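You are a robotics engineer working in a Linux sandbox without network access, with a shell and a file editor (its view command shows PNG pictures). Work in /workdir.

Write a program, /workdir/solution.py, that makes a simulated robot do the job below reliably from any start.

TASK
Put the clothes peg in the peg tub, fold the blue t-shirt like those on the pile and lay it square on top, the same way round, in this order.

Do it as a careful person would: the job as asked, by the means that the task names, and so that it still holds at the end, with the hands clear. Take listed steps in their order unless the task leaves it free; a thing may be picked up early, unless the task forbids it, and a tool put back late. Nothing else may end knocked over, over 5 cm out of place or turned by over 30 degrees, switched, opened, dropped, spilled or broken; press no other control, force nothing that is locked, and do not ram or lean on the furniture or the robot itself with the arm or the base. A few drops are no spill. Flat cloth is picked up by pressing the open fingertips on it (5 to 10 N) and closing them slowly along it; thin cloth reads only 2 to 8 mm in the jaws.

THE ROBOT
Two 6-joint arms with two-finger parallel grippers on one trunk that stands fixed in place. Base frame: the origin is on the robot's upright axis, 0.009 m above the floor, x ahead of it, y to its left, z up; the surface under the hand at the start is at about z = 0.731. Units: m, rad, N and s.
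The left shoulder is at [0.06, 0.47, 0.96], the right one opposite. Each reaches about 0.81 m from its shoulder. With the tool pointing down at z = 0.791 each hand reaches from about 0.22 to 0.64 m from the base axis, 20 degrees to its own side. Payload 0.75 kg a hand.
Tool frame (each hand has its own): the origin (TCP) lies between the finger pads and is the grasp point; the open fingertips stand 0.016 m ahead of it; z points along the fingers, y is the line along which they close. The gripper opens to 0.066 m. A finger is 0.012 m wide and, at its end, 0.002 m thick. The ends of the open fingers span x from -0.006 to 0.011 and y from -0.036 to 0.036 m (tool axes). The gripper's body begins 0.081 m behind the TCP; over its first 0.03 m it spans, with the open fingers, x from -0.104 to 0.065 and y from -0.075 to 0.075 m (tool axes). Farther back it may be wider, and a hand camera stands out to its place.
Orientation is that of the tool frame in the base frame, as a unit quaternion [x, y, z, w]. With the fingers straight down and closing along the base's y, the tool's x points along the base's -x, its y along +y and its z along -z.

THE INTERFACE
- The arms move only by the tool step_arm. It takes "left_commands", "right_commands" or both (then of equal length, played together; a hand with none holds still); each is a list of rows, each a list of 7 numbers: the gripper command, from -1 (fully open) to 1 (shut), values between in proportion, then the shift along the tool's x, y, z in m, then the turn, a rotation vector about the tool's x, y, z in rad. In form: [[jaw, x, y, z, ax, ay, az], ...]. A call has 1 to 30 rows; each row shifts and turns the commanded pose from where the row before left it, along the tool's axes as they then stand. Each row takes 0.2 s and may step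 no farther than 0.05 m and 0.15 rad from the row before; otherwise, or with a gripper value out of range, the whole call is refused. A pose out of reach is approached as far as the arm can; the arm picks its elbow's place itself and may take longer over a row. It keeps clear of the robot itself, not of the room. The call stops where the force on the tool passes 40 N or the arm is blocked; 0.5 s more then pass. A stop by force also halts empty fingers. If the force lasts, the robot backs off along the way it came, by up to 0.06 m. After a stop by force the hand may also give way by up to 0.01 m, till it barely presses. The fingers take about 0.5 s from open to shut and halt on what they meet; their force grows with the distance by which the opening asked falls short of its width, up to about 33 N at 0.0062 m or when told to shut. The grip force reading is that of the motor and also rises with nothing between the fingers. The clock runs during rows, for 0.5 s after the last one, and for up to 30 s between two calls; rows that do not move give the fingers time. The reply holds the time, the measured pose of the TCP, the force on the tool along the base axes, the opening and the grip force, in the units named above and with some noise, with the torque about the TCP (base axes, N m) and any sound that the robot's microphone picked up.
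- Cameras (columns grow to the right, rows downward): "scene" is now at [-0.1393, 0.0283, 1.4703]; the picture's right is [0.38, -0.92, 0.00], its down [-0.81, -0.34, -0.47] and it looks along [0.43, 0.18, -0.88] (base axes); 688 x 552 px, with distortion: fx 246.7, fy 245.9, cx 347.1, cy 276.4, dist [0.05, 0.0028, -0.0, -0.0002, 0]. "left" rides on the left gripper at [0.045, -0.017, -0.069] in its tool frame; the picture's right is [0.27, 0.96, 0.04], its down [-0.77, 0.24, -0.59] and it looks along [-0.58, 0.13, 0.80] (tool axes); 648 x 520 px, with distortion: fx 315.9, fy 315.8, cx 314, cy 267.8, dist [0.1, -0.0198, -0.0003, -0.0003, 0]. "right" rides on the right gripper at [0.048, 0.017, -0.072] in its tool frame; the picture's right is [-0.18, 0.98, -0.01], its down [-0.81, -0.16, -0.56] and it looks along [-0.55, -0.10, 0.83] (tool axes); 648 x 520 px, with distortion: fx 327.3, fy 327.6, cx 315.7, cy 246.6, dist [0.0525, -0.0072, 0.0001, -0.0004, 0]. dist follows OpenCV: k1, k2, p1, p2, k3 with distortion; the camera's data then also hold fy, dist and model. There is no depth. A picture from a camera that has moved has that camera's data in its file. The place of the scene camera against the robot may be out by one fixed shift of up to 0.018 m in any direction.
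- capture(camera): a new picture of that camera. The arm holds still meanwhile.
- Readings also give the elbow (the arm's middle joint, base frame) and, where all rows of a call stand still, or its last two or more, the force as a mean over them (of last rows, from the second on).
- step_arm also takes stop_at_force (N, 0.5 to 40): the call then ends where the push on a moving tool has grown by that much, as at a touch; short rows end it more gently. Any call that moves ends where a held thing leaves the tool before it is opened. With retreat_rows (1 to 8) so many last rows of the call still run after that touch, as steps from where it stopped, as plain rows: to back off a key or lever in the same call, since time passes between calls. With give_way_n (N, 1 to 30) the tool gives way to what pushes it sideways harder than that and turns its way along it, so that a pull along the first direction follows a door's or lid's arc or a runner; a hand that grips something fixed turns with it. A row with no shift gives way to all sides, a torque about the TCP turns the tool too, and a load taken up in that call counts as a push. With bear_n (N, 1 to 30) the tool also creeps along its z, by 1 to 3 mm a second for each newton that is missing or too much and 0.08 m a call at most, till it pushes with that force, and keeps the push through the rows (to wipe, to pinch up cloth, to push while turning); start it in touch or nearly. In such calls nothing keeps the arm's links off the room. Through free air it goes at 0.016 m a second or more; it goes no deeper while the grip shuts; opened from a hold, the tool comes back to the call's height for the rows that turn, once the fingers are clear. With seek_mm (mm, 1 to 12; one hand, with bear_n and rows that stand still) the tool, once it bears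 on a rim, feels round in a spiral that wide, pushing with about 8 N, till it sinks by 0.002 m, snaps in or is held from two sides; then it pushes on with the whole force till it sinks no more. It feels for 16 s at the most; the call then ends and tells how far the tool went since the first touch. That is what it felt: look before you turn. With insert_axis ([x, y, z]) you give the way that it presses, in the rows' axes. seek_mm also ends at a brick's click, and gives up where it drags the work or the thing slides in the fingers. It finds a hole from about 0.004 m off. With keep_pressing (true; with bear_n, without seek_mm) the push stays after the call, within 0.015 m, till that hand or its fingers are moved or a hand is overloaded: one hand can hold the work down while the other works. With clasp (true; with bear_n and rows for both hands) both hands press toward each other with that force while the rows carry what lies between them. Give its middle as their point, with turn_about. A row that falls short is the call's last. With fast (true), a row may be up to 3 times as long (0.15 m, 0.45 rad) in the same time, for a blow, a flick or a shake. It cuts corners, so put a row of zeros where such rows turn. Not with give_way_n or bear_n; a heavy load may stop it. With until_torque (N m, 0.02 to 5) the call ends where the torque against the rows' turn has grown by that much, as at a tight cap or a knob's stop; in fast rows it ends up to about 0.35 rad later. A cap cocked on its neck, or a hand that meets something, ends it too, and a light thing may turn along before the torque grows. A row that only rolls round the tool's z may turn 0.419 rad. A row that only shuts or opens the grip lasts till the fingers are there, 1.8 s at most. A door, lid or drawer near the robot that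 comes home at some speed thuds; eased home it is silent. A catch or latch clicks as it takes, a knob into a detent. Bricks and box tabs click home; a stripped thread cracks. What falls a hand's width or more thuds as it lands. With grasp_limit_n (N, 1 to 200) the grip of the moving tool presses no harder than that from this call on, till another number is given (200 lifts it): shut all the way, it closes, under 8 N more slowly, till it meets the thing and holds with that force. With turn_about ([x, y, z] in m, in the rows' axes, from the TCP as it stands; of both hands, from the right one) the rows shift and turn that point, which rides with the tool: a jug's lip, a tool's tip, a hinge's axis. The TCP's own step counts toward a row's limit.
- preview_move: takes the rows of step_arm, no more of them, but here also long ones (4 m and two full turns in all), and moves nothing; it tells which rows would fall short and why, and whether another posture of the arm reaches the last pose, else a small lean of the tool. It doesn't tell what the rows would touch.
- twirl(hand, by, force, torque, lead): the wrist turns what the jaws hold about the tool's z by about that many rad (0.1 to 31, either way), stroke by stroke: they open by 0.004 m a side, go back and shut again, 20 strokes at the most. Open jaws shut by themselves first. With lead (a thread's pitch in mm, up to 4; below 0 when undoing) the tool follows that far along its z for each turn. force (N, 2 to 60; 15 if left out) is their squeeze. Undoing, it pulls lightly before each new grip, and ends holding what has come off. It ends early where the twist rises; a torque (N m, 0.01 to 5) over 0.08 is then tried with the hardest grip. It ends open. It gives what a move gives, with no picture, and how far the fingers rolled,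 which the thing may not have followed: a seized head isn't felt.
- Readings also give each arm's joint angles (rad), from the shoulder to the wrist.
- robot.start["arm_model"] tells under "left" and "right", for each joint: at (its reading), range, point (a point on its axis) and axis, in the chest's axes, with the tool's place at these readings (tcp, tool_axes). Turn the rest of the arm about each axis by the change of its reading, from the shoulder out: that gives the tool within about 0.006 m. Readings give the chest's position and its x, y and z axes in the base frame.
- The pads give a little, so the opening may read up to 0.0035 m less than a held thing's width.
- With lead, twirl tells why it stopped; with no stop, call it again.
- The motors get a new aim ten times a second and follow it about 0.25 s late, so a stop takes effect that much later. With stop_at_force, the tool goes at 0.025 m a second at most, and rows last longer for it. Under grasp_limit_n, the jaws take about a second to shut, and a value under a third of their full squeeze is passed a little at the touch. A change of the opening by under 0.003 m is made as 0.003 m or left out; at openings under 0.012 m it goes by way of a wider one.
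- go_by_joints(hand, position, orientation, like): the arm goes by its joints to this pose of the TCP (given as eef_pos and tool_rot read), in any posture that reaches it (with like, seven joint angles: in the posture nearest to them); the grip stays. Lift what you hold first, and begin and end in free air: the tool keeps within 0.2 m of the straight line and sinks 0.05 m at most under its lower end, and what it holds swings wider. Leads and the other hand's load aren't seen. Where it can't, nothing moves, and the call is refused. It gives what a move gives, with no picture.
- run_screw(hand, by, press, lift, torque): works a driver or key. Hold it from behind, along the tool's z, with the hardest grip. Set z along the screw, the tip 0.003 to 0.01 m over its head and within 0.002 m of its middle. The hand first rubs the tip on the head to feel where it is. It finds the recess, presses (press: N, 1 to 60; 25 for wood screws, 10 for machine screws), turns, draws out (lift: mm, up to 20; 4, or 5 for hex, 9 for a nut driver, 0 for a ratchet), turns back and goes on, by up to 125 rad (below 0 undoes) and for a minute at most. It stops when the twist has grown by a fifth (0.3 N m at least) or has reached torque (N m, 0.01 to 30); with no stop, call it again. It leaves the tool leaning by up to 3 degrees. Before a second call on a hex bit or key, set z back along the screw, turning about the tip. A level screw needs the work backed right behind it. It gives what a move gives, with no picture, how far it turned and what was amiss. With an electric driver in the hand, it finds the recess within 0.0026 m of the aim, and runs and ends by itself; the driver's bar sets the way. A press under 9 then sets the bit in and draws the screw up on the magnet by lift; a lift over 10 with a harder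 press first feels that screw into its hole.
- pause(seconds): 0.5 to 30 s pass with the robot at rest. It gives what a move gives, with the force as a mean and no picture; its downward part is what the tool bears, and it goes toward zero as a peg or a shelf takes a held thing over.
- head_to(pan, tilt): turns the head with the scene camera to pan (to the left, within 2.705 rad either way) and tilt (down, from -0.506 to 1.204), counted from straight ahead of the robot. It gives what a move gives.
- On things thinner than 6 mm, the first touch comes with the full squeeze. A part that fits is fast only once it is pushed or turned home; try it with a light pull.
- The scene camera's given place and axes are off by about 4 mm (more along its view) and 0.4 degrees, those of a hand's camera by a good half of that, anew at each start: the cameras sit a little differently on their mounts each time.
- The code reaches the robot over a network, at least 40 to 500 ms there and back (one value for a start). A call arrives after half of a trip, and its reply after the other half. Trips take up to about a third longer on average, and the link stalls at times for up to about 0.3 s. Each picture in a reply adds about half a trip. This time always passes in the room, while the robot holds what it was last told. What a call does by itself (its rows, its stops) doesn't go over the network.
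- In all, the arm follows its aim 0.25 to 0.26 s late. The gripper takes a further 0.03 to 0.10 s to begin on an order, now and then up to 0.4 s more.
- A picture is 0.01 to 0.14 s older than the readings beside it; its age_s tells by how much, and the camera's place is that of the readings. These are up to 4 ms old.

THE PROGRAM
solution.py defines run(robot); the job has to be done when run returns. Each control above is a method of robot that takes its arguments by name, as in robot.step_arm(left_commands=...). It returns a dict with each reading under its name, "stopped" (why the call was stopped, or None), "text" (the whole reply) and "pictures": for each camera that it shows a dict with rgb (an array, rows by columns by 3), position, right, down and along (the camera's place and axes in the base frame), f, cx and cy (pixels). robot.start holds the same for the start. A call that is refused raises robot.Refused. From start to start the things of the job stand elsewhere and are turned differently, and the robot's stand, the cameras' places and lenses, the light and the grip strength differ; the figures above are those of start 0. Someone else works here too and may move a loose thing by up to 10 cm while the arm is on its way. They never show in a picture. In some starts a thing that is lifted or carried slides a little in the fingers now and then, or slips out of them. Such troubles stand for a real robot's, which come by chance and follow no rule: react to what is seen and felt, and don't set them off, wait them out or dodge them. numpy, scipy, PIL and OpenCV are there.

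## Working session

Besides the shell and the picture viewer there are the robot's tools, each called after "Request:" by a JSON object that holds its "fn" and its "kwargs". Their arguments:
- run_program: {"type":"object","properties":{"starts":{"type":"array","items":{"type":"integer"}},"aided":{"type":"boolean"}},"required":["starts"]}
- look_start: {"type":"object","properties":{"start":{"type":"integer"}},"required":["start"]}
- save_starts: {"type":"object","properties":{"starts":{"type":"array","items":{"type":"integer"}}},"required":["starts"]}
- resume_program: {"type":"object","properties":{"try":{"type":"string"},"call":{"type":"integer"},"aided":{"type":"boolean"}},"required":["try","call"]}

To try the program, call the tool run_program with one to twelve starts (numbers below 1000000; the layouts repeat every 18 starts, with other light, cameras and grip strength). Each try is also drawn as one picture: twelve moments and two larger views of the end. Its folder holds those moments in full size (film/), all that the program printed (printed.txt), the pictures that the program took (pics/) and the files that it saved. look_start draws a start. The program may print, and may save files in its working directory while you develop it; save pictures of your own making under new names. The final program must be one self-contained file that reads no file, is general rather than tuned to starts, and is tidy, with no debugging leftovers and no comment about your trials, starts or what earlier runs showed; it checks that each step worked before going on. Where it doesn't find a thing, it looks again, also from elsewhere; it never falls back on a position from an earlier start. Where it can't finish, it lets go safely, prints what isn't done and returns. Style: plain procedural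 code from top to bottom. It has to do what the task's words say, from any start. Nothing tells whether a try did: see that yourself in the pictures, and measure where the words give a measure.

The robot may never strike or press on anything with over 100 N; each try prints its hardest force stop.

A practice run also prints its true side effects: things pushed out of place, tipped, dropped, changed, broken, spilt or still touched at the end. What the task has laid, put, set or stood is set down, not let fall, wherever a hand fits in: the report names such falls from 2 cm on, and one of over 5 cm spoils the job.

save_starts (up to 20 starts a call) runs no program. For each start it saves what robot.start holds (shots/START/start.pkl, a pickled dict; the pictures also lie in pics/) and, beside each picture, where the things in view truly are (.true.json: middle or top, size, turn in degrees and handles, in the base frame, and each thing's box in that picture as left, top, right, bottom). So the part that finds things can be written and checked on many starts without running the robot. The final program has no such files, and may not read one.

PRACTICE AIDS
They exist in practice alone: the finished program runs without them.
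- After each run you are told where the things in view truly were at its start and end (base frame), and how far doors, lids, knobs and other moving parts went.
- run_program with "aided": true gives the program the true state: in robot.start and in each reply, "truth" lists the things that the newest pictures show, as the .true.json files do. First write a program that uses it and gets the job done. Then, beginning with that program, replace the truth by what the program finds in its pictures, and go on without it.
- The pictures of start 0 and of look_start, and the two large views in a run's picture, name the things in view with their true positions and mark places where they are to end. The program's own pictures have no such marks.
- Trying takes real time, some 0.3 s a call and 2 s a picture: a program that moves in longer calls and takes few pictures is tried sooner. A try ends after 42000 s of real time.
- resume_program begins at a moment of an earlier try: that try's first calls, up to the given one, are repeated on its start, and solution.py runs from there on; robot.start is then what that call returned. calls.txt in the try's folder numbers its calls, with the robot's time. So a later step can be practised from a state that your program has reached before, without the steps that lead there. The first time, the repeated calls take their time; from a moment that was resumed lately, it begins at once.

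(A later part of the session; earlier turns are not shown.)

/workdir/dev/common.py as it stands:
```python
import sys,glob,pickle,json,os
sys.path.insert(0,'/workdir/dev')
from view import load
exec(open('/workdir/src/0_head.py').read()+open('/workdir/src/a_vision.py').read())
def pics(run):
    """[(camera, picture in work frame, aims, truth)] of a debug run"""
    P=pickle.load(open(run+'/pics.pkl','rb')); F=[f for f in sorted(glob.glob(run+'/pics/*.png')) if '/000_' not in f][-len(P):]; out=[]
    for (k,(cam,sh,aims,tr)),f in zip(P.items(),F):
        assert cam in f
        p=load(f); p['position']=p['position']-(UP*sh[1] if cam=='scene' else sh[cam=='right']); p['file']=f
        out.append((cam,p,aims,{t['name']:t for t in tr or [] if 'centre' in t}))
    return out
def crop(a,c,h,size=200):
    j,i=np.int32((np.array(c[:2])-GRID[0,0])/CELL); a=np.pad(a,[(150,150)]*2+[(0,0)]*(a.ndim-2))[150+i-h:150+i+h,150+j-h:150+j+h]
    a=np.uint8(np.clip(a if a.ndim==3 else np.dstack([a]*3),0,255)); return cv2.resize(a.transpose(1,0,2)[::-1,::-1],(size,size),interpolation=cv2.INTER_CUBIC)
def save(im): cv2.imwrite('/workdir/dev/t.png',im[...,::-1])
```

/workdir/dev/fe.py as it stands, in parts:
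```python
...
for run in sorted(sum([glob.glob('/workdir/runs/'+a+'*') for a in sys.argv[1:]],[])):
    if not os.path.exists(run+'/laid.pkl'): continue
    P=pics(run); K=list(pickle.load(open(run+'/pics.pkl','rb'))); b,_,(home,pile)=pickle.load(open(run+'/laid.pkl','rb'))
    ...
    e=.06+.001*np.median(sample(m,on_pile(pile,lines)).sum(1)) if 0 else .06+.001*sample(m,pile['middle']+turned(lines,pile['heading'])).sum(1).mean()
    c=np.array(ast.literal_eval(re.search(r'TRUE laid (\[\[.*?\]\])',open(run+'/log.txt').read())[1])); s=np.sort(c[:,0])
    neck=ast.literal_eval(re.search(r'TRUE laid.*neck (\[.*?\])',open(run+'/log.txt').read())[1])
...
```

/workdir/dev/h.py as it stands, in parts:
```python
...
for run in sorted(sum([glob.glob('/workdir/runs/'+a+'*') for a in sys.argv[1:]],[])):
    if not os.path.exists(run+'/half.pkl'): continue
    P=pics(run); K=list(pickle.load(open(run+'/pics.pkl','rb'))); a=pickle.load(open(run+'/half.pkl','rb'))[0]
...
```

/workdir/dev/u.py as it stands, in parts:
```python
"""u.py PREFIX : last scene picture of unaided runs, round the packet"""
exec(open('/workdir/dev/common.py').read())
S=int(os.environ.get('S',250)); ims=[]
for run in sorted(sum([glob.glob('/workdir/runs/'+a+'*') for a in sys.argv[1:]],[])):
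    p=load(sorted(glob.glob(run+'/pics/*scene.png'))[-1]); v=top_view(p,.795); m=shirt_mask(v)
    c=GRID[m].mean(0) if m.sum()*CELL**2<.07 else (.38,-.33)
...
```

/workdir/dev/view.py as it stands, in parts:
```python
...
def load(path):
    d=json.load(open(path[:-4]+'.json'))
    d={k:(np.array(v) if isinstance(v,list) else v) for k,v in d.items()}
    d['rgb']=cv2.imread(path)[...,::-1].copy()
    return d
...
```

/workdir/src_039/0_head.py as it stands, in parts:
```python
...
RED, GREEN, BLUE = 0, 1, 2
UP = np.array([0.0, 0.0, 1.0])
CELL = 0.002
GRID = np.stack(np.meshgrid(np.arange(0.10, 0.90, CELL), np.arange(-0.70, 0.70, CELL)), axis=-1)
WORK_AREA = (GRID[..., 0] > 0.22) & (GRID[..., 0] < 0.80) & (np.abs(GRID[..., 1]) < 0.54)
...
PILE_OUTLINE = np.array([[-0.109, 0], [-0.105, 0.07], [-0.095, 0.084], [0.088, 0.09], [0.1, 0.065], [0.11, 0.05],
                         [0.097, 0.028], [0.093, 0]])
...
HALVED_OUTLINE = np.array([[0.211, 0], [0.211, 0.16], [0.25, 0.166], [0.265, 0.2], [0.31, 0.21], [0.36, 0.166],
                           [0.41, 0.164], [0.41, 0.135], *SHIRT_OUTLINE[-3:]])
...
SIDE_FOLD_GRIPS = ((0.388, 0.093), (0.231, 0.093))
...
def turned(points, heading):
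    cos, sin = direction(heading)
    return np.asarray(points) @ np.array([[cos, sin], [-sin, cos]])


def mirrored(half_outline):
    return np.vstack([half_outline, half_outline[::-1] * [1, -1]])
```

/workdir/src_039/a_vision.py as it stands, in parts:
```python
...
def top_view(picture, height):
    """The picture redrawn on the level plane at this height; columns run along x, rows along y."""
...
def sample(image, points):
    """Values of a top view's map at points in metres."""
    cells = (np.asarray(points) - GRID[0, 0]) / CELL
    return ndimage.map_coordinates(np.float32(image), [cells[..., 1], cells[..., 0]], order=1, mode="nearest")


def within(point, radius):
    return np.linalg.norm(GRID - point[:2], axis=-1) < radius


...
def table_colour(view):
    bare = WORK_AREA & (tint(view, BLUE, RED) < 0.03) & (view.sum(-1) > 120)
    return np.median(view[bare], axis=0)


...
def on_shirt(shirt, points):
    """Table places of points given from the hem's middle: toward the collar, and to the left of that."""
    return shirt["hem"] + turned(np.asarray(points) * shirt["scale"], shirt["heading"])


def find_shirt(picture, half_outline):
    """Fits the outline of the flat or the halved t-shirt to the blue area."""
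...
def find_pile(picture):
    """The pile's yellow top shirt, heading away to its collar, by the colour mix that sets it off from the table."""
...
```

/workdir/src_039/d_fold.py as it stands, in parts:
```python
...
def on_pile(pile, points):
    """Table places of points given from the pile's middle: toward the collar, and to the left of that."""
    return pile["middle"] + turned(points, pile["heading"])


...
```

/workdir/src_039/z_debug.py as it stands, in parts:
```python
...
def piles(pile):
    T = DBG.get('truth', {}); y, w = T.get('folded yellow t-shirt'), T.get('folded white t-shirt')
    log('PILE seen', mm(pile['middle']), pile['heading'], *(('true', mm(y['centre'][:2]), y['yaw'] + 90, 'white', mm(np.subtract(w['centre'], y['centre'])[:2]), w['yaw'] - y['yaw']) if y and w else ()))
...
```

View /workdir/dev/t.png

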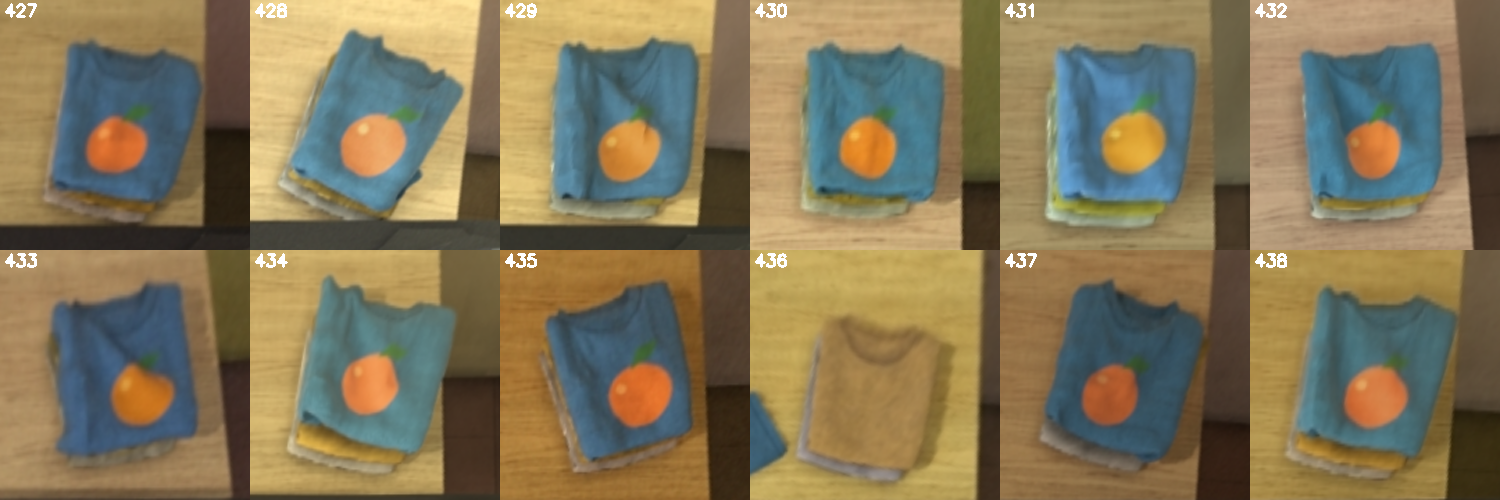

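```bash
cd /workdir && cat > dev/seq.py <<'E'
"""seq.py RUN.. : last N scene pictures"""
exec(open('/workdir/dev/common.py').read())
S=int(os.environ.get('S',190)); N=int(os.environ.get('N',9)); rows=[]
for run in sys.argv[1:]:
    ims=[]
    for f in sorted(glob.glob('/workdir/runs/'+run+'/pics/*scene.png'))[-N:]:
        im=crop(top_view(load(f),.775),(.39,-.2),150,S); cv2.putText(im,run[-3:]+' '+os.path.basename(f)[:3],(4,16),0,.5,(255,255,255),1); ims.append(im)
    rows+=[np.hstack(ims[:N//2]),np.hstack(ims[N//2:])]
save(np.vstack(rows))
E
N=10 S=290 python3 dev/seq.py 039_start437 039_start429; grep -c . runs/039_start437/calls.txt; grep capture runs/039_start437/calls.txt | tail -11 | tr '\n' ';'; echo; grep capture runs/039_start429/calls.txt | tail -11 | tr '\n' ';'
```

```text
255
96 155.5 s capture;111 182.6 s capture;134 217.6 s capture;135 219.0 s capture;188 298.8 s capture;201 319.9 s capture;202 320.2 s capture;211 341.5 s capture;219 359.8 s capture;243 394.4 s capture;255 418.9 s capture;
91 137.8 s capture;97 156.1 s capture;119 189.6 s capture;141 223.4 s capture;142 224.7 s capture;160 258.4 s capture;173 279.8 s capture;174 280.1 s capture;185 303.6 s capture;209 338.5 s capture;233 373.4 s capture;
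```

View /workdir/dev/t.png

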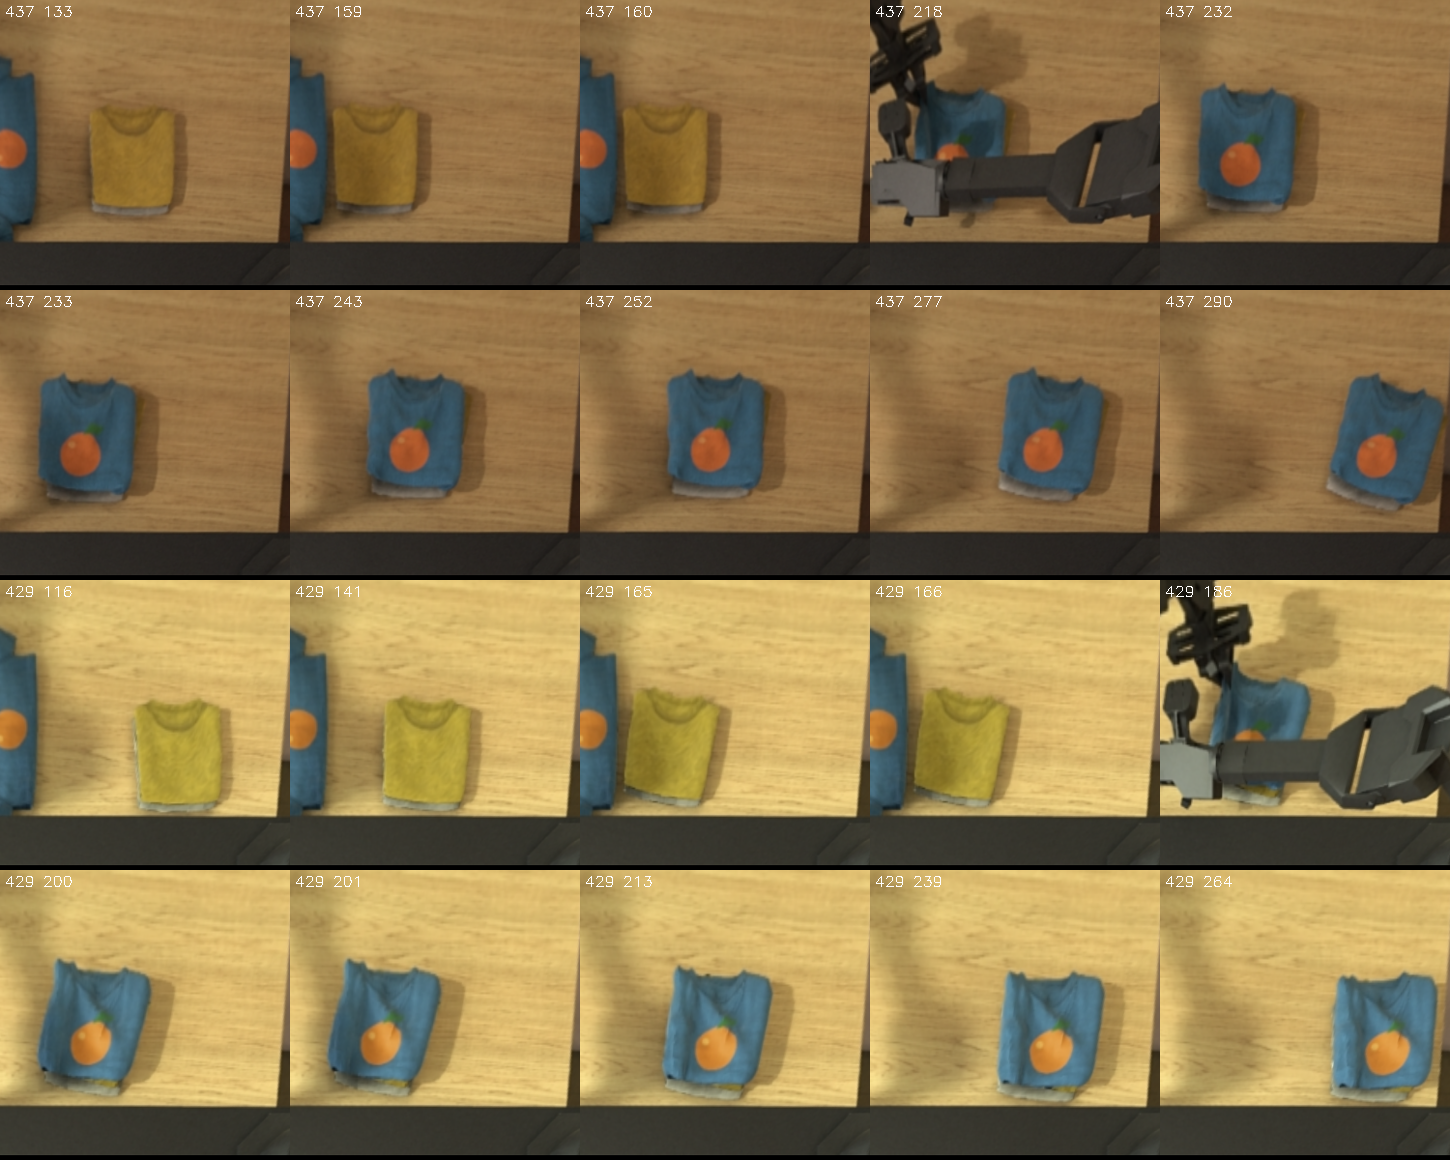

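```bash
cd /workdir && sed -n 135,188p runs/039_start437/calls.txt | awk '{printf "%s:%s ",$1,$2}'; echo; sed -n 174,186p runs/039_start429/calls.txt | awk '{printf "%s:%s ",$1,$2}'; ls runs/039_start429/film; python3 - <<'E'
import cv2,numpy as np,glob
a=cv2.imread('/workdir/runs/039_start437/film/07_271s.png'); print(a.shape)
b=cv2.imread(sorted(glob.glob('/workdir/runs/039_start429/film/*'))[8]);c=cv2.imread(sorted(glob.glob('/workdir/runs/039_start429/film/*'))[9])
cv2.imwrite('/workdir/dev/t.png',np.hstack([a,b,c]))
E
```

```text
135:219.0 136:223.0 137:224.7 138:226.0 139:227.1 140:227.9 141:229.2 142:230.2 143:231.1 144:232.1 145:233.1 146:233.9 147:234.8 148:240.5 149:242.0 150:243.3 151:244.2 152:245.4 153:246.3 154:247.8 155:249.1 156:250.3 157:251.2 158:252.5 159:253.4 160:254.3 161:255.2 162:256.1 163:257.0 164:257.9 165:258.8 166:259.7 167:260.6 168:261.5 169:262.4 170:263.3 171:264.2 172:269.9 173:271.3 174:272.7 175:274.0 176:274.9 177:275.8 178:281.5 179:282.8 180:286.2 181:289.4 182:290.7 183:292.6 184:294.1 185:295.6 186:297.2 187:298.6 188:298.8 
174:280.1 175:284.9 176:286.2 177:287.1 178:288.0 179:288.9 180:289.8 181:292.6 182:297.9 183:299.6 184:303.4 185:303.6 186:308.3 00_0s.png
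01_33s.png
02_51s.png
03_68s.png
04_95s.png
05_126s.png
06_165s.png
07_223s.png
08_280s.png
09_304s.png
10_338s.png
11_374s.png
(400, 640, 3)
```

View /workdir/dev/t.png

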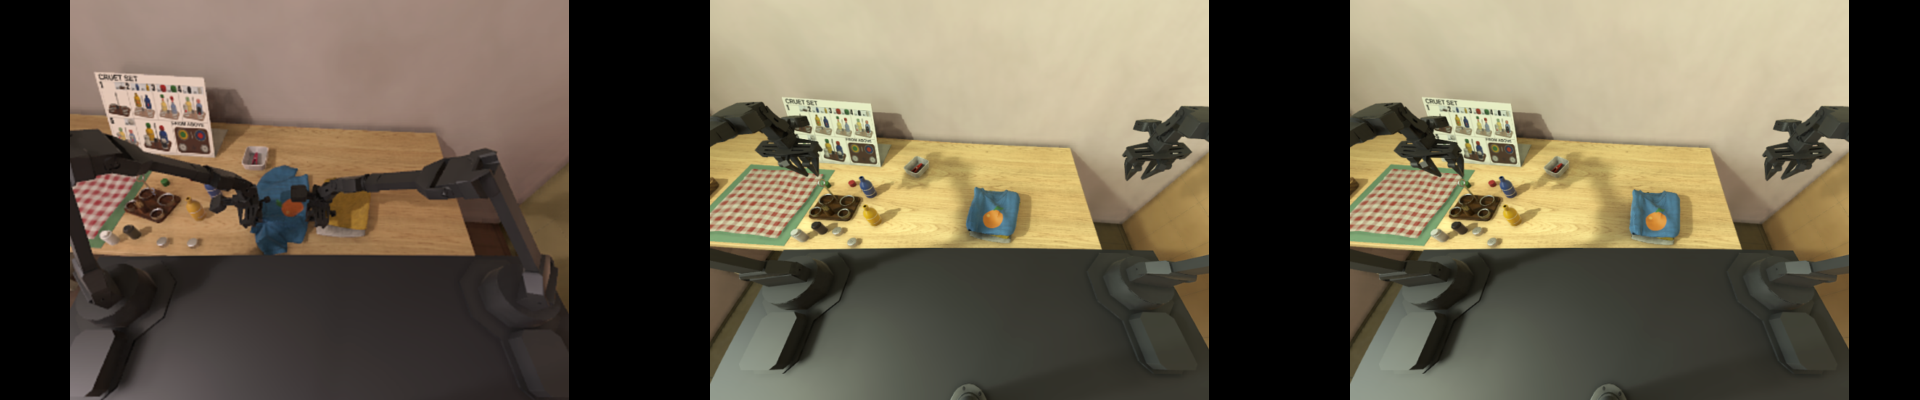

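```bash
cd /workdir && cat > dev/gap.py <<'E'
exec(open('/workdir/dev/common.py').read())
exec(open('/workdir/src/d_fold.py').read())
from multiprocessing import Pool
def one(run):
    P=pics(run); K=list(pickle.load(open(run+'/pics.pkl','rb'))); b,arms,(home,pile)=pickle.load(open(run+'/half.pkl','rb')); e=pickle.load(open(run+'/laid.pkl','rb'))[0]
    p=[p for k,p in zip(K,P) if p[0]=='scene' and k>b][1]; q=[p for k,p in zip(K,P) if p[0]=='scene' and k>e]
    sh=find_shirt(p[1],HALVED_OUTLINE); g=on_shirt(sh,SIDE_FOLD_GRIPS)[1]
    gap=(turned(np.array([g+[.03,0],g-[.03,0]])-pile['middle'],-pile['heading'])[:,1]-.0945).min()
    L=open(run+'/log.txt').read(); edge=float(re.search(r'\nshirt .*? \[ ?0.4 +(.*?)\]',L)[1])
    Y='folded yellow t-shirt'; W='folded white t-shirt'
    rel=lambda T:np.r_[turned(np.subtract(T[Y]['centre'],T[W]['centre'])[:2],-T[W]['yaw']-90)*1000,T[Y]['yaw']-T[W]['yaw']] if Y in T and W in T else np.full(3,np.nan)
    return run[-12:],[gap*1000,1000*(on_pile(pile,mirrored(PILE_OUTLINE))[:,1].max()+.04-edge),1000*(g[1]-edge),edge*1000,pile['heading'],sh['heading'],*(rel(p[3])-rel(P[0][3])),*(rel(q[0][3])-rel(p[3])),*(rel(q[-2][3])-rel(q[0][3]))]
runs=[r for r in sorted(sum([glob.glob('/workdir/runs/'+a+'*') for a in sys.argv[1:]],[])) if os.path.exists(r+'/laid.pkl')]
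R=Pool(4).map(one,runs); print('gap overshoot grip-edge edge pileH shirtH | slide | op2 | home')
for n,r in sorted(R,key=lambda r:r[1][0]): print(n,' '.join('%4.0f'%x+(' |' if i in(5,8,11) else '') for i,x in enumerate(r)))
A=np.array([r for n,r in R]); print(np.nanmean(A,0).round(),np.nanstd(A,0).round())
E
python3 dev/gap.py 035 037 038; python3 - <<'E'
exec(open('/workdir/dev/common.py').read())
exec(open('/workdir/src/d_fold.py').read())
for r,f in(('437','160'),('429','166')):
    p=load(f'/workdir/runs/039_start{r}/pics/{f}_scene.png'); p['position']=p['position']-UP*.734
    pile=find_pile(p); sh=find_shirt(p,HALVED_OUTLINE); g=on_shirt(sh,SIDE_FOLD_GRIPS)[1]
    print(r,pile,g,(turned(np.array([g+[.03,0],g-[.03,0]])-pile['middle'],-pile['heading'])[:,1]-.0945))
E
```

```text
gap overshoot grip-edge edge pileH shirtH | slide | op2 | home
038_start425   23    2   -5   46  -12   92 |  nan  nan  nan |  nan  nan  nan |  nan  nan  nan
037_start425   23    2   -5   46  -12   89 |  nan  nan  nan |  nan  nan  nan |  nan  nan  nan
038_start416   27    0   -3   39   -2   90 |  nan  nan  nan |  nan  nan  nan |  nan  nan  nan
037_start416   28   -1   -5   39   -1   89 |  nan  nan  nan |  nan  nan  nan |  nan  nan  nan
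035_start397   28    9   -6   42    6   89 |  nan  nan  nan |  nan  nan  nan |  nan  nan  nan
037_start417   30    3    1   29   -1   92 |  nan  nan  nan |  nan  nan  nan |  nan  nan  nan
038_start417   31    3    2   29   -1   90 |  nan  nan  nan |  nan  nan  nan |  nan  nan  nan
035_start399   31   -1   -2   31   -1   90 |  nan  nan  nan |  nan  nan  nan |  nan  nan  nan
038_start420   31   -3   -1   30   -2   91 |  nan  nan  nan |  nan  nan  nan |  nan  nan  nan
037_start415   31    9   -3   46    6   89 |  nan  nan  nan |  nan  nan  nan |  nan  nan  nan
037_start420   31   -3   -1   30   -2   90 |  nan  nan  nan |  nan  nan  nan |  nan  nan  nan
038_start422   33  -12  -13   27   -7   92 |  nan  nan  nan |  nan  nan  nan |  nan  nan  nan
038_start415   34    7   -2   46    6   90 |  nan  nan  nan |  nan  nan  nan |  nan  nan  nan
035_start396   35    3   -0   31    1   90 |  nan  nan  nan |  nan  nan  nan |  nan  nan  nan
035_start402   36    0    1   30    0   90 |  nan  nan  nan |  nan  nan  nan |  nan  nan  nan
037_start418   37   -1   -6   53    3   91 |  nan  nan  nan |  nan  nan  nan |  nan  nan  nan
038_start418   38   -1   -4   53    3   91 |  nan  nan  nan |  nan  nan  nan |  nan  nan  nan
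035_start401   39    1   -1   53    3   90 |  nan  nan  nan |  nan  nan  nan |  nan  nan  nan
035_start400   39   -0   -4   50    4   88 |  nan  nan  nan |  nan  nan  nan |  nan  nan  nan
037_start419   40    3   -2   42    5   90 |  nan  nan  nan |  nan  nan  nan |  nan  nan  nan
037_start422   41   -9   -4   27   -8   91 |  nan  nan  nan |  nan  nan  nan |  nan  nan  nan
035_start398   41    1    4   27    1   88 |  nan  nan  nan |  nan  nan  nan |  nan  nan  nan
035_start404   46  -16   -7   32   -8   92 |  nan  nan  nan |  nan  nan  nan |  nan  nan  nan
038_start426   46    4   -3   45    9   91 |  nan  nan  nan |  nan  nan  nan |  nan  nan  nan
038_start419   47    3    2   42    6   90 |  nan  nan  nan |  nan  nan  nan |  nan  nan  nan
037_start426   50    2   -0   45    9   91 |  nan  nan  nan |  nan  nan  nan |  nan  nan  nan
038_start423   54    4   -7   81   14   89 |  nan  nan  nan |  nan  nan  nan |  nan  nan  nan
035_start395   55    5   -4   71   15   88 |  nan  nan  nan |  nan  nan  nan |  nan  nan  nan
037_start424   57    6   -4   73   16   90 |  nan  nan  nan |  nan  nan  nan |  nan  nan  nan
035_start406   59    9   -2   79   17   90 |  nan  nan  nan |  nan  nan  nan |  nan  nan  nan
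037_start423   61    8    2   80   15   89 |  nan  nan  nan |  nan  nan  nan |  nan  nan  nan
035_start394   61    8   -5   63   18   91 |  nan  nan  nan |  nan  nan  nan |  nan  nan  nan
038_start424   63    6    0   73   16   90 |  nan  nan  nan |  nan  nan  nan |  nan  nan  nan
035_start403   72    4   -3   80   21   88 |  nan  nan  nan |  nan  nan  nan |  nan  nan  nan
037_start421   75    1   -7   81   24   90 |  nan  nan  nan |  nan  nan  nan |  nan  nan  nan
038_start421   76    3   -1   82   23   88 |  nan  nan  nan |  nan  nan  nan |  nan  nan  nan
[43.  2. -3. 49.  5. 90. nan nan nan nan nan nan nan nan nan] [15.  5.  3. 19.  9.  1. nan nan nan nan nan nan nan nan nan]
437 {'match': 0.9389827847480774, 'middle': array([ 0.376, -0.082]), 'heading': 0, 'scale': (0.96, 1)} [0.31746439 0.04071457] [0.02821457 0.02821457]
429 {'match': 0.9391227960586548, 'middle': array([ 0.356, -0.092]), 'heading': -10, 'scale': (1, 1)} [0.31440864 0.04108665] [0.03455195 0.02413306]/workdir/dev/gap.py:16: RuntimeWarning: Mean of empty slice
  A=np.array([r for n,r in R]); print(np.nanmean(A,0).round(),np.nanstd(A,0).round())
numpy/lib/_nanfunctions_impl.py:2015: RuntimeWarning: Degrees of freedom <= 0 for slice.
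  var = nanvar(a, axis=axis, dtype=dtype, out=out, ddof=ddof,
```

```bash
cd /workdir && python3 - <<'E'
s=open('dev/gap.py').read()
s=s.replace(",*(rel(p[3])-rel(P[0][3])),*(rel(q[0][3])-rel(p[3])),*(rel(q[-2][3])-rel(q[0][3]))]",",*(ab(q[0][3])-ab(p[3])),*(rel(q[-1][3])-rel(P[0][3])),len(re.findall('close .* r ',L.split('halved')[1])),float(re.findall('raise .* r .* w (.*)',L.split('halved')[1])[-1])]")
s=s.replace("    return run","    ab=lambda T:np.r_[np.array(T[Y]['centre'][:2])*1000,T[Y]['yaw']] if Y in T else np.full(3,np.nan)\n    return run")
s=s.replace("| slide | op2 | home","| op2 move | end rel white | closes w")
open('dev/gap.py','w').write(s)
E
python3 dev/gap.py 035 037 038 2>&1 | head -40; python3 - <<'E'
import pickle
P=pickle.load(open('/workdir/runs/037_start425/pics.pkl','rb'))
print([(k,P[k][0][0],len(P[k][3] or [])) for k in P])
E
```

```text
/workdir/dev/gap.py:17: RuntimeWarning: Mean of empty slice
  A=np.array([r for n,r in R]); print(np.nanmean(A,0).round(),np.nanstd(A,0).round())
numpy/lib/_nanfunctions_impl.py:2015: RuntimeWarning: Degrees of freedom <= 0 for slice.
  var = nanvar(a, axis=axis, dtype=dtype, out=out, ddof=ddof,
gap overshoot grip-edge edge pileH shirtH | op2 move | end rel white | closes w
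038_start425   23    2   -5   46  -12   92 |  nan  nan  nan |  nan  nan  nan |    1    6
037_start425   23    2   -5   46  -12   89 |  nan  nan  nan |   -4    2    0 |    1    7
038_start416   27    0   -3   39   -2   90 |  nan  nan  nan |  nan  nan  nan |    1    7
037_start416   28   -1   -5   39   -1   89 |  nan  nan  nan |   -0    0   -1 |    1    6
035_start397   28    9   -6   42    6   89 |  nan  nan  nan |   -1    4   -1 |    1    7
037_start417   30    3    1   29   -1   92 |  nan  nan  nan |   -2    5   -2 |    1    7
038_start417   31    3    2   29   -1   90 |  nan  nan  nan |   -3    4   -2 |    1    6
035_start399   31   -1   -2   31   -1   90 |  nan  nan  nan |   -3    4   -2 |    1    6
038_start420   31   -3   -1   30   -2   91 |  nan  nan  nan |  nan  nan  nan |    1    6
037_start415   31    9   -3   46    6   89 |  nan  nan  nan |   -3    3   -1 |    1    7
037_start420   31   -3   -1   30   -2   90 |  nan  nan  nan |   -1    2   -2 |    1    7
038_start422   33  -12  -13   27   -7   92 |  nan  nan  nan |  nan  nan  nan |    1    6
038_start415   34    7   -2   46    6   90 |  nan  nan  nan |  nan  nan  nan |    1    8
035_start396   35    3   -0   31    1   90 |  nan  nan  nan |   -0    7   -2 |    1    8
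035_start402   36    0    1   30    0   90 |  nan  nan  nan |    1    8   -2 |    1    8
037_start418   37   -1   -6   53    3   91 |  nan  nan  nan |    3    2   -2 |    1    6
038_start418   38   -1   -4   53    3   91 |  nan  nan  nan |  nan  nan  nan |    1    4
035_start401   39    1   -1   53    3   90 |  nan  nan  nan |   -1    4   -3 |    1    5
035_start400   39   -0   -4   50    4   88 |  nan  nan  nan |    1    2   -3 |    1    7
037_start419   40    3   -2   42    5   90 |  nan  nan  nan |   -1    1   -1 |    1    4
037_start422   41   -9   -4   27   -8   91 |  nan  nan  nan |    0    0    1 |    1    7
035_start398   41    1    4   27    1   88 |  nan  nan  nan |   -1   -0   -2 |    1    8
035_start404   46  -16   -7   32   -8   92 |  nan  nan  nan |   -1    2   -2 |    1    5
038_start426   46    4   -3   45    9   91 |  nan  nan  nan |   -3    1   -3 |    1    6
038_start419   47    3    2   42    6   90 |  nan  nan  nan |   -1    4   -1 |    1    5
037_start426   50    2   -0   45    9   91 |  nan  nan  nan |    1    2   -4 |    1    5
038_start423   54    4   -7   81   14   89 |  nan  nan  nan |   -1   -2   -1 |    1    6
035_start395   55    5   -4   71   15   88 |  nan  nan  nan |   -0   11   -2 |    1    7
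037_start424   57    6   -4   73   16   90 |  nan  nan  nan |   -0    5   -2 |    1    6
035_start406   59    9   -2   79   17   90 |  nan  nan  nan |   -1    4   -3 |    1    6
037_start423   61    8    2   80   15   89 |  nan  nan  nan |   -0    1   -2 |    1    7
035_start394   61    8   -5   63   18   91 |  nan  nan  nan |    0    5   -3 |    1    6
038_start424   63    6    0   73   16   90 |  nan  nan  nan |   -2    3   -4 |    1    6
035_start403   72    4   -3   80   21   88 |  nan  nan  nan |   -1    4   -2 |    1    4
037_start421   75    1   -7   81   24   90 |  nan  nan  nan |   -0    4   -3 |    1    5
[(3, 's', 16), (5, 'r', 16), (13, 's', 16), (15, 'l', 9), (21, 's', 16), (23, 'l', 16), (26, 's', 16), (27, 's', 16), (28, 's', 16), (31, 'r', 16), (33, 'r', 16), (44, 's', 16), (45, 's', 16), (48, 'l', 10), (55, 's', 16), (62, 'l', 16), (65, 's', 16), (66, 's', 16), (67, 's', 16), (84, 's', 16), (90, 's', 16), (114, 's', 16), (127, 's', 15), (128, 's', 15), (146, 's', 8), (150, 's', 15), (160, 's', 15), (161, 's', 15), (163, 'l', 11), (167, 'r', 16), (170, 's', 15), (180, 's', 16), (192, 's', 16), (202, 's', 16), (203, 's', 16), (204, 's', 16), (206, 's', 14)]
```

```bash
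cd /workdir && nproc; ls shots | wc -l; cat > dev/mkscenes.py <<'E'
exec(open('/workdir/dev/common.py').read())
TR={}; out={}
for run in sorted(glob.glob('/workdir/runs/03[5-8]*')):
    n=int(run.split('start')[-1]); T=pics(run)[0][3]; TR.setdefault(n%18,{}).update(T)
print(sorted(TR))
for run in sorted(glob.glob('/workdir/runs/0[23]*')):
    n=int(run.split('start')[-1])
    try:
        if n%18 not in TR: TR[n%18]=pics(run)[0][3]
    except Exception: pass
for run in sorted(glob.glob('/workdir/runs/0[2-9]*')):
    n=int(run.split('start')[-1]); F=[f for f in sorted(glob.glob(run+'/pics/*scene.png')) if '/000_' not in f]
    if F and os.path.basename(F[0])[:3] in('003','004') and 'folded yellow t-shirt' in TR[n%18]:
        T=TR[n%18]; p=load(F[0]); p['position']=p['position']-UP*(T['folded yellow t-shirt']['centre'][2]-.031); out[n]=(str(n),p,T)
print(len(out)); pickle.dump(list(out.values()),open('/tmp/scenes.pkl','wb'))
E
python3 dev/mkscenes.py; cat > dev/tp.py <<'E'
exec(open('/workdir/dev/common.py').read())
from multiprocessing import Pool
import time; cv2.setNumThreads(1)
if len(sys.argv)>1: exec(open(sys.argv[1]).read())
def one(a):
    n,p,T=a; y=T['folded yellow t-shirt']; t=time.process_time(); r=find_pile(p); t=time.process_time()-t
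    v=top_view(p,.035); c=np.median(np.log(v/table_colour(v))[within(np.array(y['centre']),.05)],0)
    return n,c,None if r is None else [*(1000*(r['middle']-y['centre'][:2])),r['heading']-y['yaw']-90,r['match'],t]
R=Pool(8).map(one,pickle.load(open(os.environ.get('SET','/tmp/scenes.pkl'),'rb'))); E=[e for n,c,e in R if e]
for n,c,e in R:
    if e is None or e[3]<float(os.environ.get('Q',.88)) or abs(e[2])>4 or np.hypot(*e[:2])>35: print(n,c.round(2),e and np.round(e,2))
C=np.array([c for n,c,e in R]); print(len(E),np.mean(E,0).round(2),np.std(E,0).round(2),'contrast',C.mean(0).round(2),C.std(0).round(2),C.min(0).round(2),C.max(0).round(2)); np.save('/tmp/C.npy',C)
E
time python3 dev/tp.py
```

```text
2
80
[0, 1, 2, 3, 4, 5, 6, 7, 8, 9, 10, 11, 12, 13, 14, 15, 16, 17]
178
223 [0.16 0.19 0.06] [-12.     4.    -1.     0.83   4.74]
236 [-0.01 -0.   -0.2 ] [ -6.   -11.     0.     0.82   4.75]
284 [-0.17 -0.16 -0.33] [-19.    10.     2.     0.84   4.73]
332 [ 0.03  0.02 -0.16] [-13.    -3.     0.     0.85   4.72]
352 [ 0.12  0.09 -0.07] [-10.    -4.     0.     0.81   4.67]
380 [0.13 0.04 0.06] [-22.    -1.    -2.     0.79   4.61]
435 [ 0.04  0.05 -0.25] [-7.   -4.   -1.    0.87  4.5 ]
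436 [-0.14 -0.24 -0.19] None
177 [-10.52   2.68   0.58   0.95   1.18] [6.   5.23 0.68 0.03 0.87] contrast [ 0.03  0.05 -0.52] [0.11 0.11 0.24] [-0.29 -0.24 -1.28] [0.32 0.33 0.07]
real	1m53.109s
user	3m36.091s
sys	0m1.953s
```

```bash
cd /workdir && cat > dev/mkhard.py <<'E'
exec(open('/workdir/dev/common.py').read())
S=pickle.load(open('/tmp/scenes.pkl','rb')); C=np.load('/tmp/C.npy'); rng=np.random.default_rng(0)
Z=rng.multivariate_normal(C.mean(0),np.cov(C.T)*1.2,20000); hard=(Z[:,1]-Z[:,2])<.16; print('share hard',hard.mean()); Z=Z[hard]; out=[]
for (n,p,T),c in zip(S,C):
    if c[1]-c[2]<.6 or len(out)>=50: continue
    r=find_pile(p); v=top_view(p,.035); k=np.log(v/table_colour(v)); q=np.abs(turned(GRID-r['middle'],-r['heading']))
    a=np.clip(((k[...,1]-k[...,2])/(c[1]-c[2])-.1)/.8,0,1)*(q[...,0]<.122)*(q[...,1]<.098); a[(q[...,0]<.088)&(q[...,1]<.072)]=1
    z=Z[len(out)]; out.append((n,{'view':np.float32(np.clip(v*np.exp(a[...,None]*(z-c)),1,256)),'position':p['position']},{'folded yellow t-shirt':{'centre':[*r['middle'],0],'yaw':r['heading']-90}}))
for n,p,T in S:
    if n in('223','236','284','332','352','380','435','436'): out.append((n+'real',{'view':top_view(p,.035),'position':p['position']},T))
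pickle.dump(out,open('/tmp/hard.pkl','wb'))
ims=[crop(p['view'],T['folded yellow t-shirt']['centre'],85,140) for n,p,T in out[-30:]]; save(np.vstack([np.hstack(ims[i:i+10]) for i in(0,10,20)]))
E
python3 dev/mkhard.py; cp /tmp/C.npy /tmp/C_real.npy; echo "top_view=lambda p,h:p['view']" > /tmp/h0.py; sed -i 's/np.hypot(\*e\[:2\])>35/np.hypot(*e[:2])>(8 if "SET" in os.environ and "real" not in n else 30)/' dev/tp.py; SET=/tmp/hard.pkl Q=.6 python3 dev/tp.py /tmp/h0.py
```

```text
share hard 0.0533
188 [0.06 0.06 0.14] None
192 [-0.03  0.06 -0.08] [-114.   -234.     -6.      0.69    4.64]
202 [-0.08 -0.14 -0.2 ] None
205 [0.24 0.21 0.45] None
210 [-0.06 -0.02 -0.08] None
217 [-0.03  0.02 -0.08] None
248 [-0.04  0.02  0.02] None
263 [0.12 0.06 0.1 ] None
277 [0.16 0.26 0.24] None
286 [-0.09 -0.15 -0.21] None
288 [-0.01  0.09  0.04] [ -88.   -220.     -8.      0.74    4.68]
289 [ 0.06 -0.08  0.07] None
296 [ 0.05  0.06 -0.07] [8.   6.   0.   0.76 5.14]
302 [-0.12 -0.22 -0.26] None
305 [-0.    0.04  0.09] None
306 [0.02 0.01 0.19] None
311 [0.04 0.07 0.01] None
325 [-0.02  0.    0.07] None
333 [-0.02 -0.03 -0.15] None
339 [-0.01 -0.04 -0.13] None
354 [0.07 0.05 0.07] None
362 [ 0.02 -0.   -0.01] [ -60.   -204.      7.      0.68    5.35]
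363 [-0.01  0.05  0.04] None
436real [-0.14 -0.24 -0.19] None
38 [ -9.13 -17.08  -0.45   0.81   4.86] [24.45 59.4   2.09  0.07  0.49] contrast [ 0.05  0.03 -0.02] [0.1  0.12 0.16] [-0.17 -0.24 -0.33] [0.31 0.35 0.45]
```

View /workdir/dev/t.png

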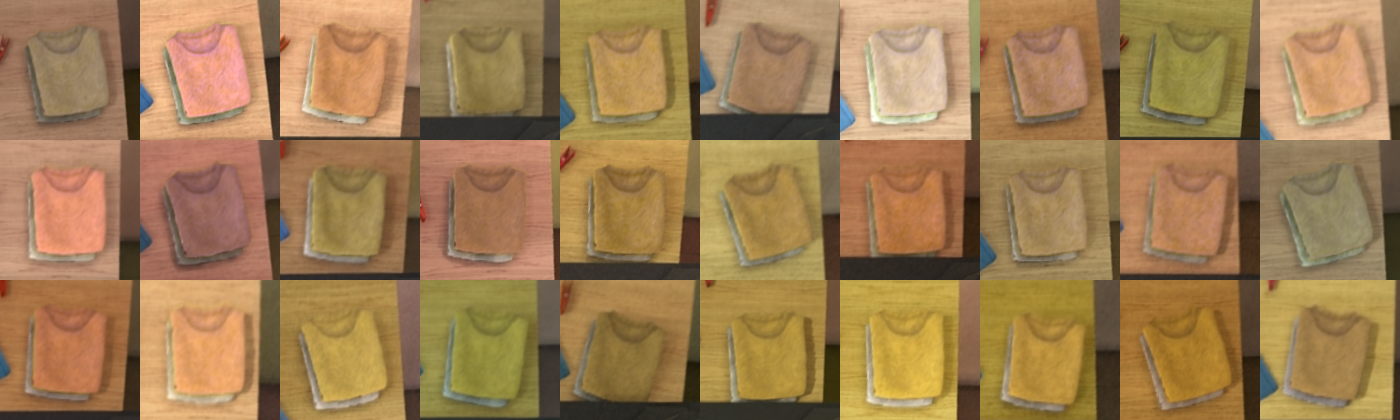

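```bash
cd /workdir && cat > /tmp/avg.py <<'E'
exec(open('/workdir/dev/common.py').read())
S=pickle.load(open('/tmp/scenes.pkl','rb')); A=[]; out=[]
g=np.arange(.15,-.1501,-.002)
for n,p,T in S:
    r=find_pile(p)
    if r is None: continue
    v=top_view(p,.035); out.append((n,{'view':v.astype(np.float16),'position':p['position']},{'folded yellow t-shirt':{'centre':[*r['middle'],0],'yaw':r['heading']-90}}))
    pts=r['middle']+turned(np.stack(np.meshgrid(g,g,indexing='ij'),-1),r['heading'])
    L=np.dstack([sample(np.log(v[...,c]),pts) for c in range(3)]); gx,gy=np.gradient(cv2.GaussianBlur(L,(0,0),1),axis=(0,1))
    bh=cv2.morphologyEx(cv2.GaussianBlur(L[...,:2].mean(-1),(0,0),1),cv2.MORPH_BLACKHAT,np.ones((7,7)))
    A.append([np.minimum(np.linalg.norm(gx,axis=-1),.1)*10,np.minimum(np.linalg.norm(gy,axis=-1),.1)*10,np.minimum(bh,.2)*5])
pickle.dump(out,open('/tmp/easy.pkl','wb'))
A=np.array(A); M=A.mean(0); np.save('/tmp/M.npy',M)
save(np.dstack([cv2.resize(np.uint8(255*np.vstack([np.hstack([*M,A[5,2]]),np.hstack([*A[40],A[90,2]])])),None,fx=2,fy=2)]*3))
for ac in range(70,-71,-10):
    j=np.argmin(abs(g-ac/1000)); f=lambda m,lo,hi:(lambda z:(int(round(g[z.argmax()]*1000)),round(float(z.max()),2)))(m*((g>lo)&(g<hi)))
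    print(ac,'collar',f(M[2][:,j],.03,.11),'far',f(M[0][:,j],.085,.13),'near',f(M[0][:,j],-.12,-.09),'| along',ac,'left',f(M[1][j],.07,.1),'right',f(M[1][j],-.1,-.07))
E
python3 /tmp/avg.py
```

```text
70 collar (96, 0.25) far (100, 0.94) near (-104, 0.99) | along 70 left (88, 0.91) right (-86, 0.74)
60 collar (96, 0.37) far (104, 0.94) near (-106, 0.99) | along 60 left (88, 0.96) right (-84, 0.75)
50 collar (74, 0.37) far (106, 0.81) near (-108, 1.0) | along 50 left (88, 0.96) right (-86, 0.75)
40 collar (62, 0.46) far (96, 0.78) near (-108, 1.0) | along 40 left (88, 0.97) right (-84, 0.75)
30 collar (52, 0.41) far (100, 0.75) near (-110, 1.0) | along 30 left (88, 0.97) right (-84, 0.76)
20 collar (50, 0.45) far (98, 0.77) near (-110, 1.0) | along 20 left (88, 0.98) right (-86, 0.77)
10 collar (46, 0.48) far (96, 0.72) near (-110, 1.0) | along 10 left (88, 0.98) right (-84, 0.83)
0 collar (46, 0.4) far (96, 0.75) near (-110, 1.0) | along 0 left (88, 0.99) right (-86, 0.83)
-10 collar (46, 0.44) far (92, 0.75) near (-110, 1.0) | along -10 left (88, 0.99) right (-86, 0.8)
-20 collar (50, 0.43) far (92, 0.74) near (-110, 0.99) | along -20 left (88, 0.98) right (-86, 0.81)
-30 collar (58, 0.37) far (98, 0.76) near (-110, 0.99) | along -30 left (86, 0.98) right (-84, 0.8)
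-40 collar (76, 0.2) far (106, 0.75) near (-108, 0.98) | along -40 left (86, 0.98) right (-84, 0.82)
-50 collar (90, 0.37) far (100, 0.76) near (-108, 0.95) | along -50 left (86, 0.98) right (-84, 0.84)
-60 collar (96, 0.29) far (98, 0.77) near (-106, 0.94) | along -60 left (86, 0.98) right (-84, 0.85)
-70 collar (96, 0.1) far (94, 0.65) near (-104, 0.81) | along -70 left (86, 0.98) right (-82, 0.86)
```

View /workdir/dev/t.png

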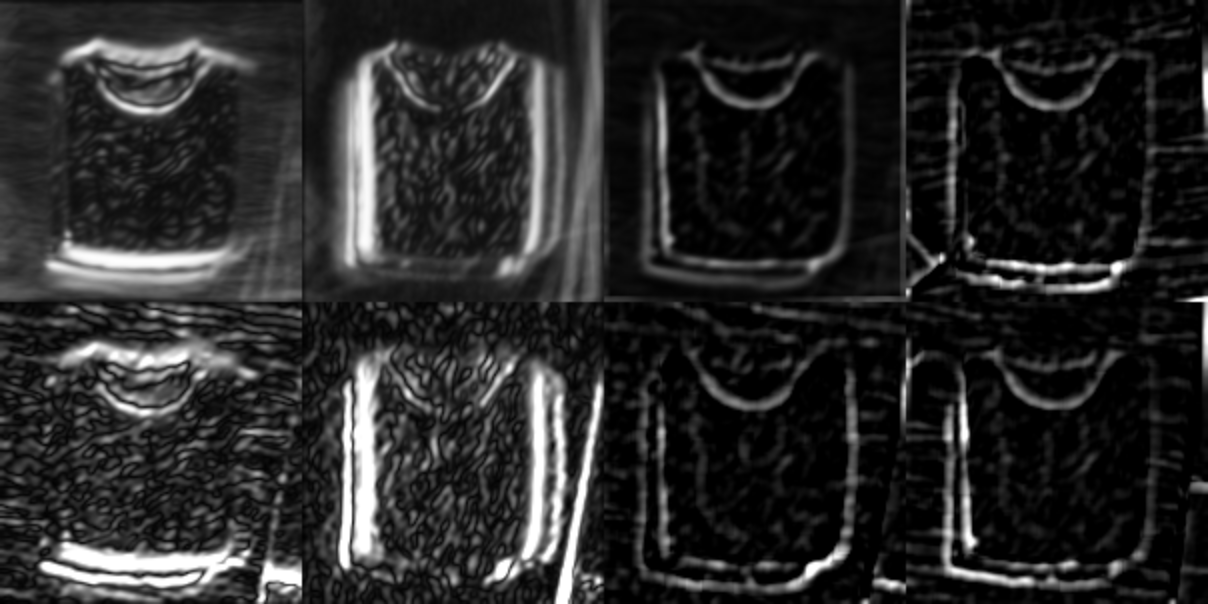

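```bash
cd /workdir && cat > /tmp/h1.py <<'E'
top_view=lambda p,h:np.float32(p['view'])
PILE_CREASES = (np.array([[0.08, 0.089], [-0.095, 0.086], [-0.111, 0.07], [-0.116, 0]]),
                np.array([[0.046, 0], [0.05, 0.02], [0.062, 0.036], [0.094, 0.055], [0.085, 0.025], [0.083, 0]]))
def find_pile(picture):
    view=top_view(picture,0)
    shade = cv2.GaussianBlur(np.log(view[..., :BLUE]).mean(-1), (0, 0), 1)
    creases = cv2.GaussianBlur(np.minimum(cv2.morphologyEx(shade, cv2.MORPH_BLACKHAT, np.ones((7, 7))), CL), (0, 0), 1)
    piles = []
    for heading in range(-60, 61, 2):
        drawing = np.zeros((151, 151), np.float32)
        lines = [np.int32(np.round(turned(mirrored(line), heading) / CELL)) + 75 for line in PILE_CREASES]
        weight = cv2.dilate(cv2.fillConvexPoly(drawing.copy(), cv2.convexHull(np.vstack(lines)), 1), np.ones((7, 7)))
        drawing = cv2.GaussianBlur(cv2.polylines(drawing, lines, False, 1), (0, 0), 1.7)
        result = np.pad(cv2.matchTemplate(creases, drawing, cv2.TM_CCOEFF_NORMED, mask=weight), 75)
        _, quality, _, cell = cv2.minMaxLoc(np.where(WORK_AREA & (np.abs(result) <= 1), result, 0))
        piles.append({"match": quality, "middle": GRID[cell[::-1]], "heading": heading})
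    return max(piles, key=lambda pile: pile["match"])
CL=.08
E
SET=/tmp/hard.pkl Q=.5 python3 dev/tp.py /tmp/h1.py | tail -12; SET=/tmp/easy.pkl Q=.5 python3 dev/tp.py /tmp/h1.py | tail -12
```

```text
58 [-1.59  2.88  0.43  0.64  1.43] [5.08 2.77 0.85 0.05 0.03] contrast [ 0.05  0.03 -0.02] [0.1  0.12 0.16] [-0.17 -0.24 -0.33] [0.31 0.35 0.45]
236 [-0.01  0.01 -0.19] [-2.   14.    1.    0.66  1.43]
281 [-0.    0.01 -0.25] [-4.    8.    0.    0.61  1.4 ]
296 [ 0.31  0.29 -0.33] [0.   2.   1.   0.49 1.36]
338 [ 0.15  0.11 -0.23] [ 0.    8.   -2.    0.55  1.38]
341 [ 0.   0.  -0.5] [-130.   -120.     -4.      0.42    1.39]
352 [ 0.13  0.1  -0.06] [ 0.   10.    1.    0.66  1.38]
358 [ 0.21  0.21 -0.26] [0.   8.   1.   0.62 1.39]
438 [ 0.08 -0.01 -0.35] [-2.    8.   -1.    0.61  1.25]
177 [-0.93  2.52  0.31  0.64  1.34] [9.83 9.48 0.97 0.06 0.09] contrast [ 0.04  0.06 -0.52] [0.11 0.11 0.24] [-0.29 -0.19 -1.29] [0.31 0.33 0.07]
```

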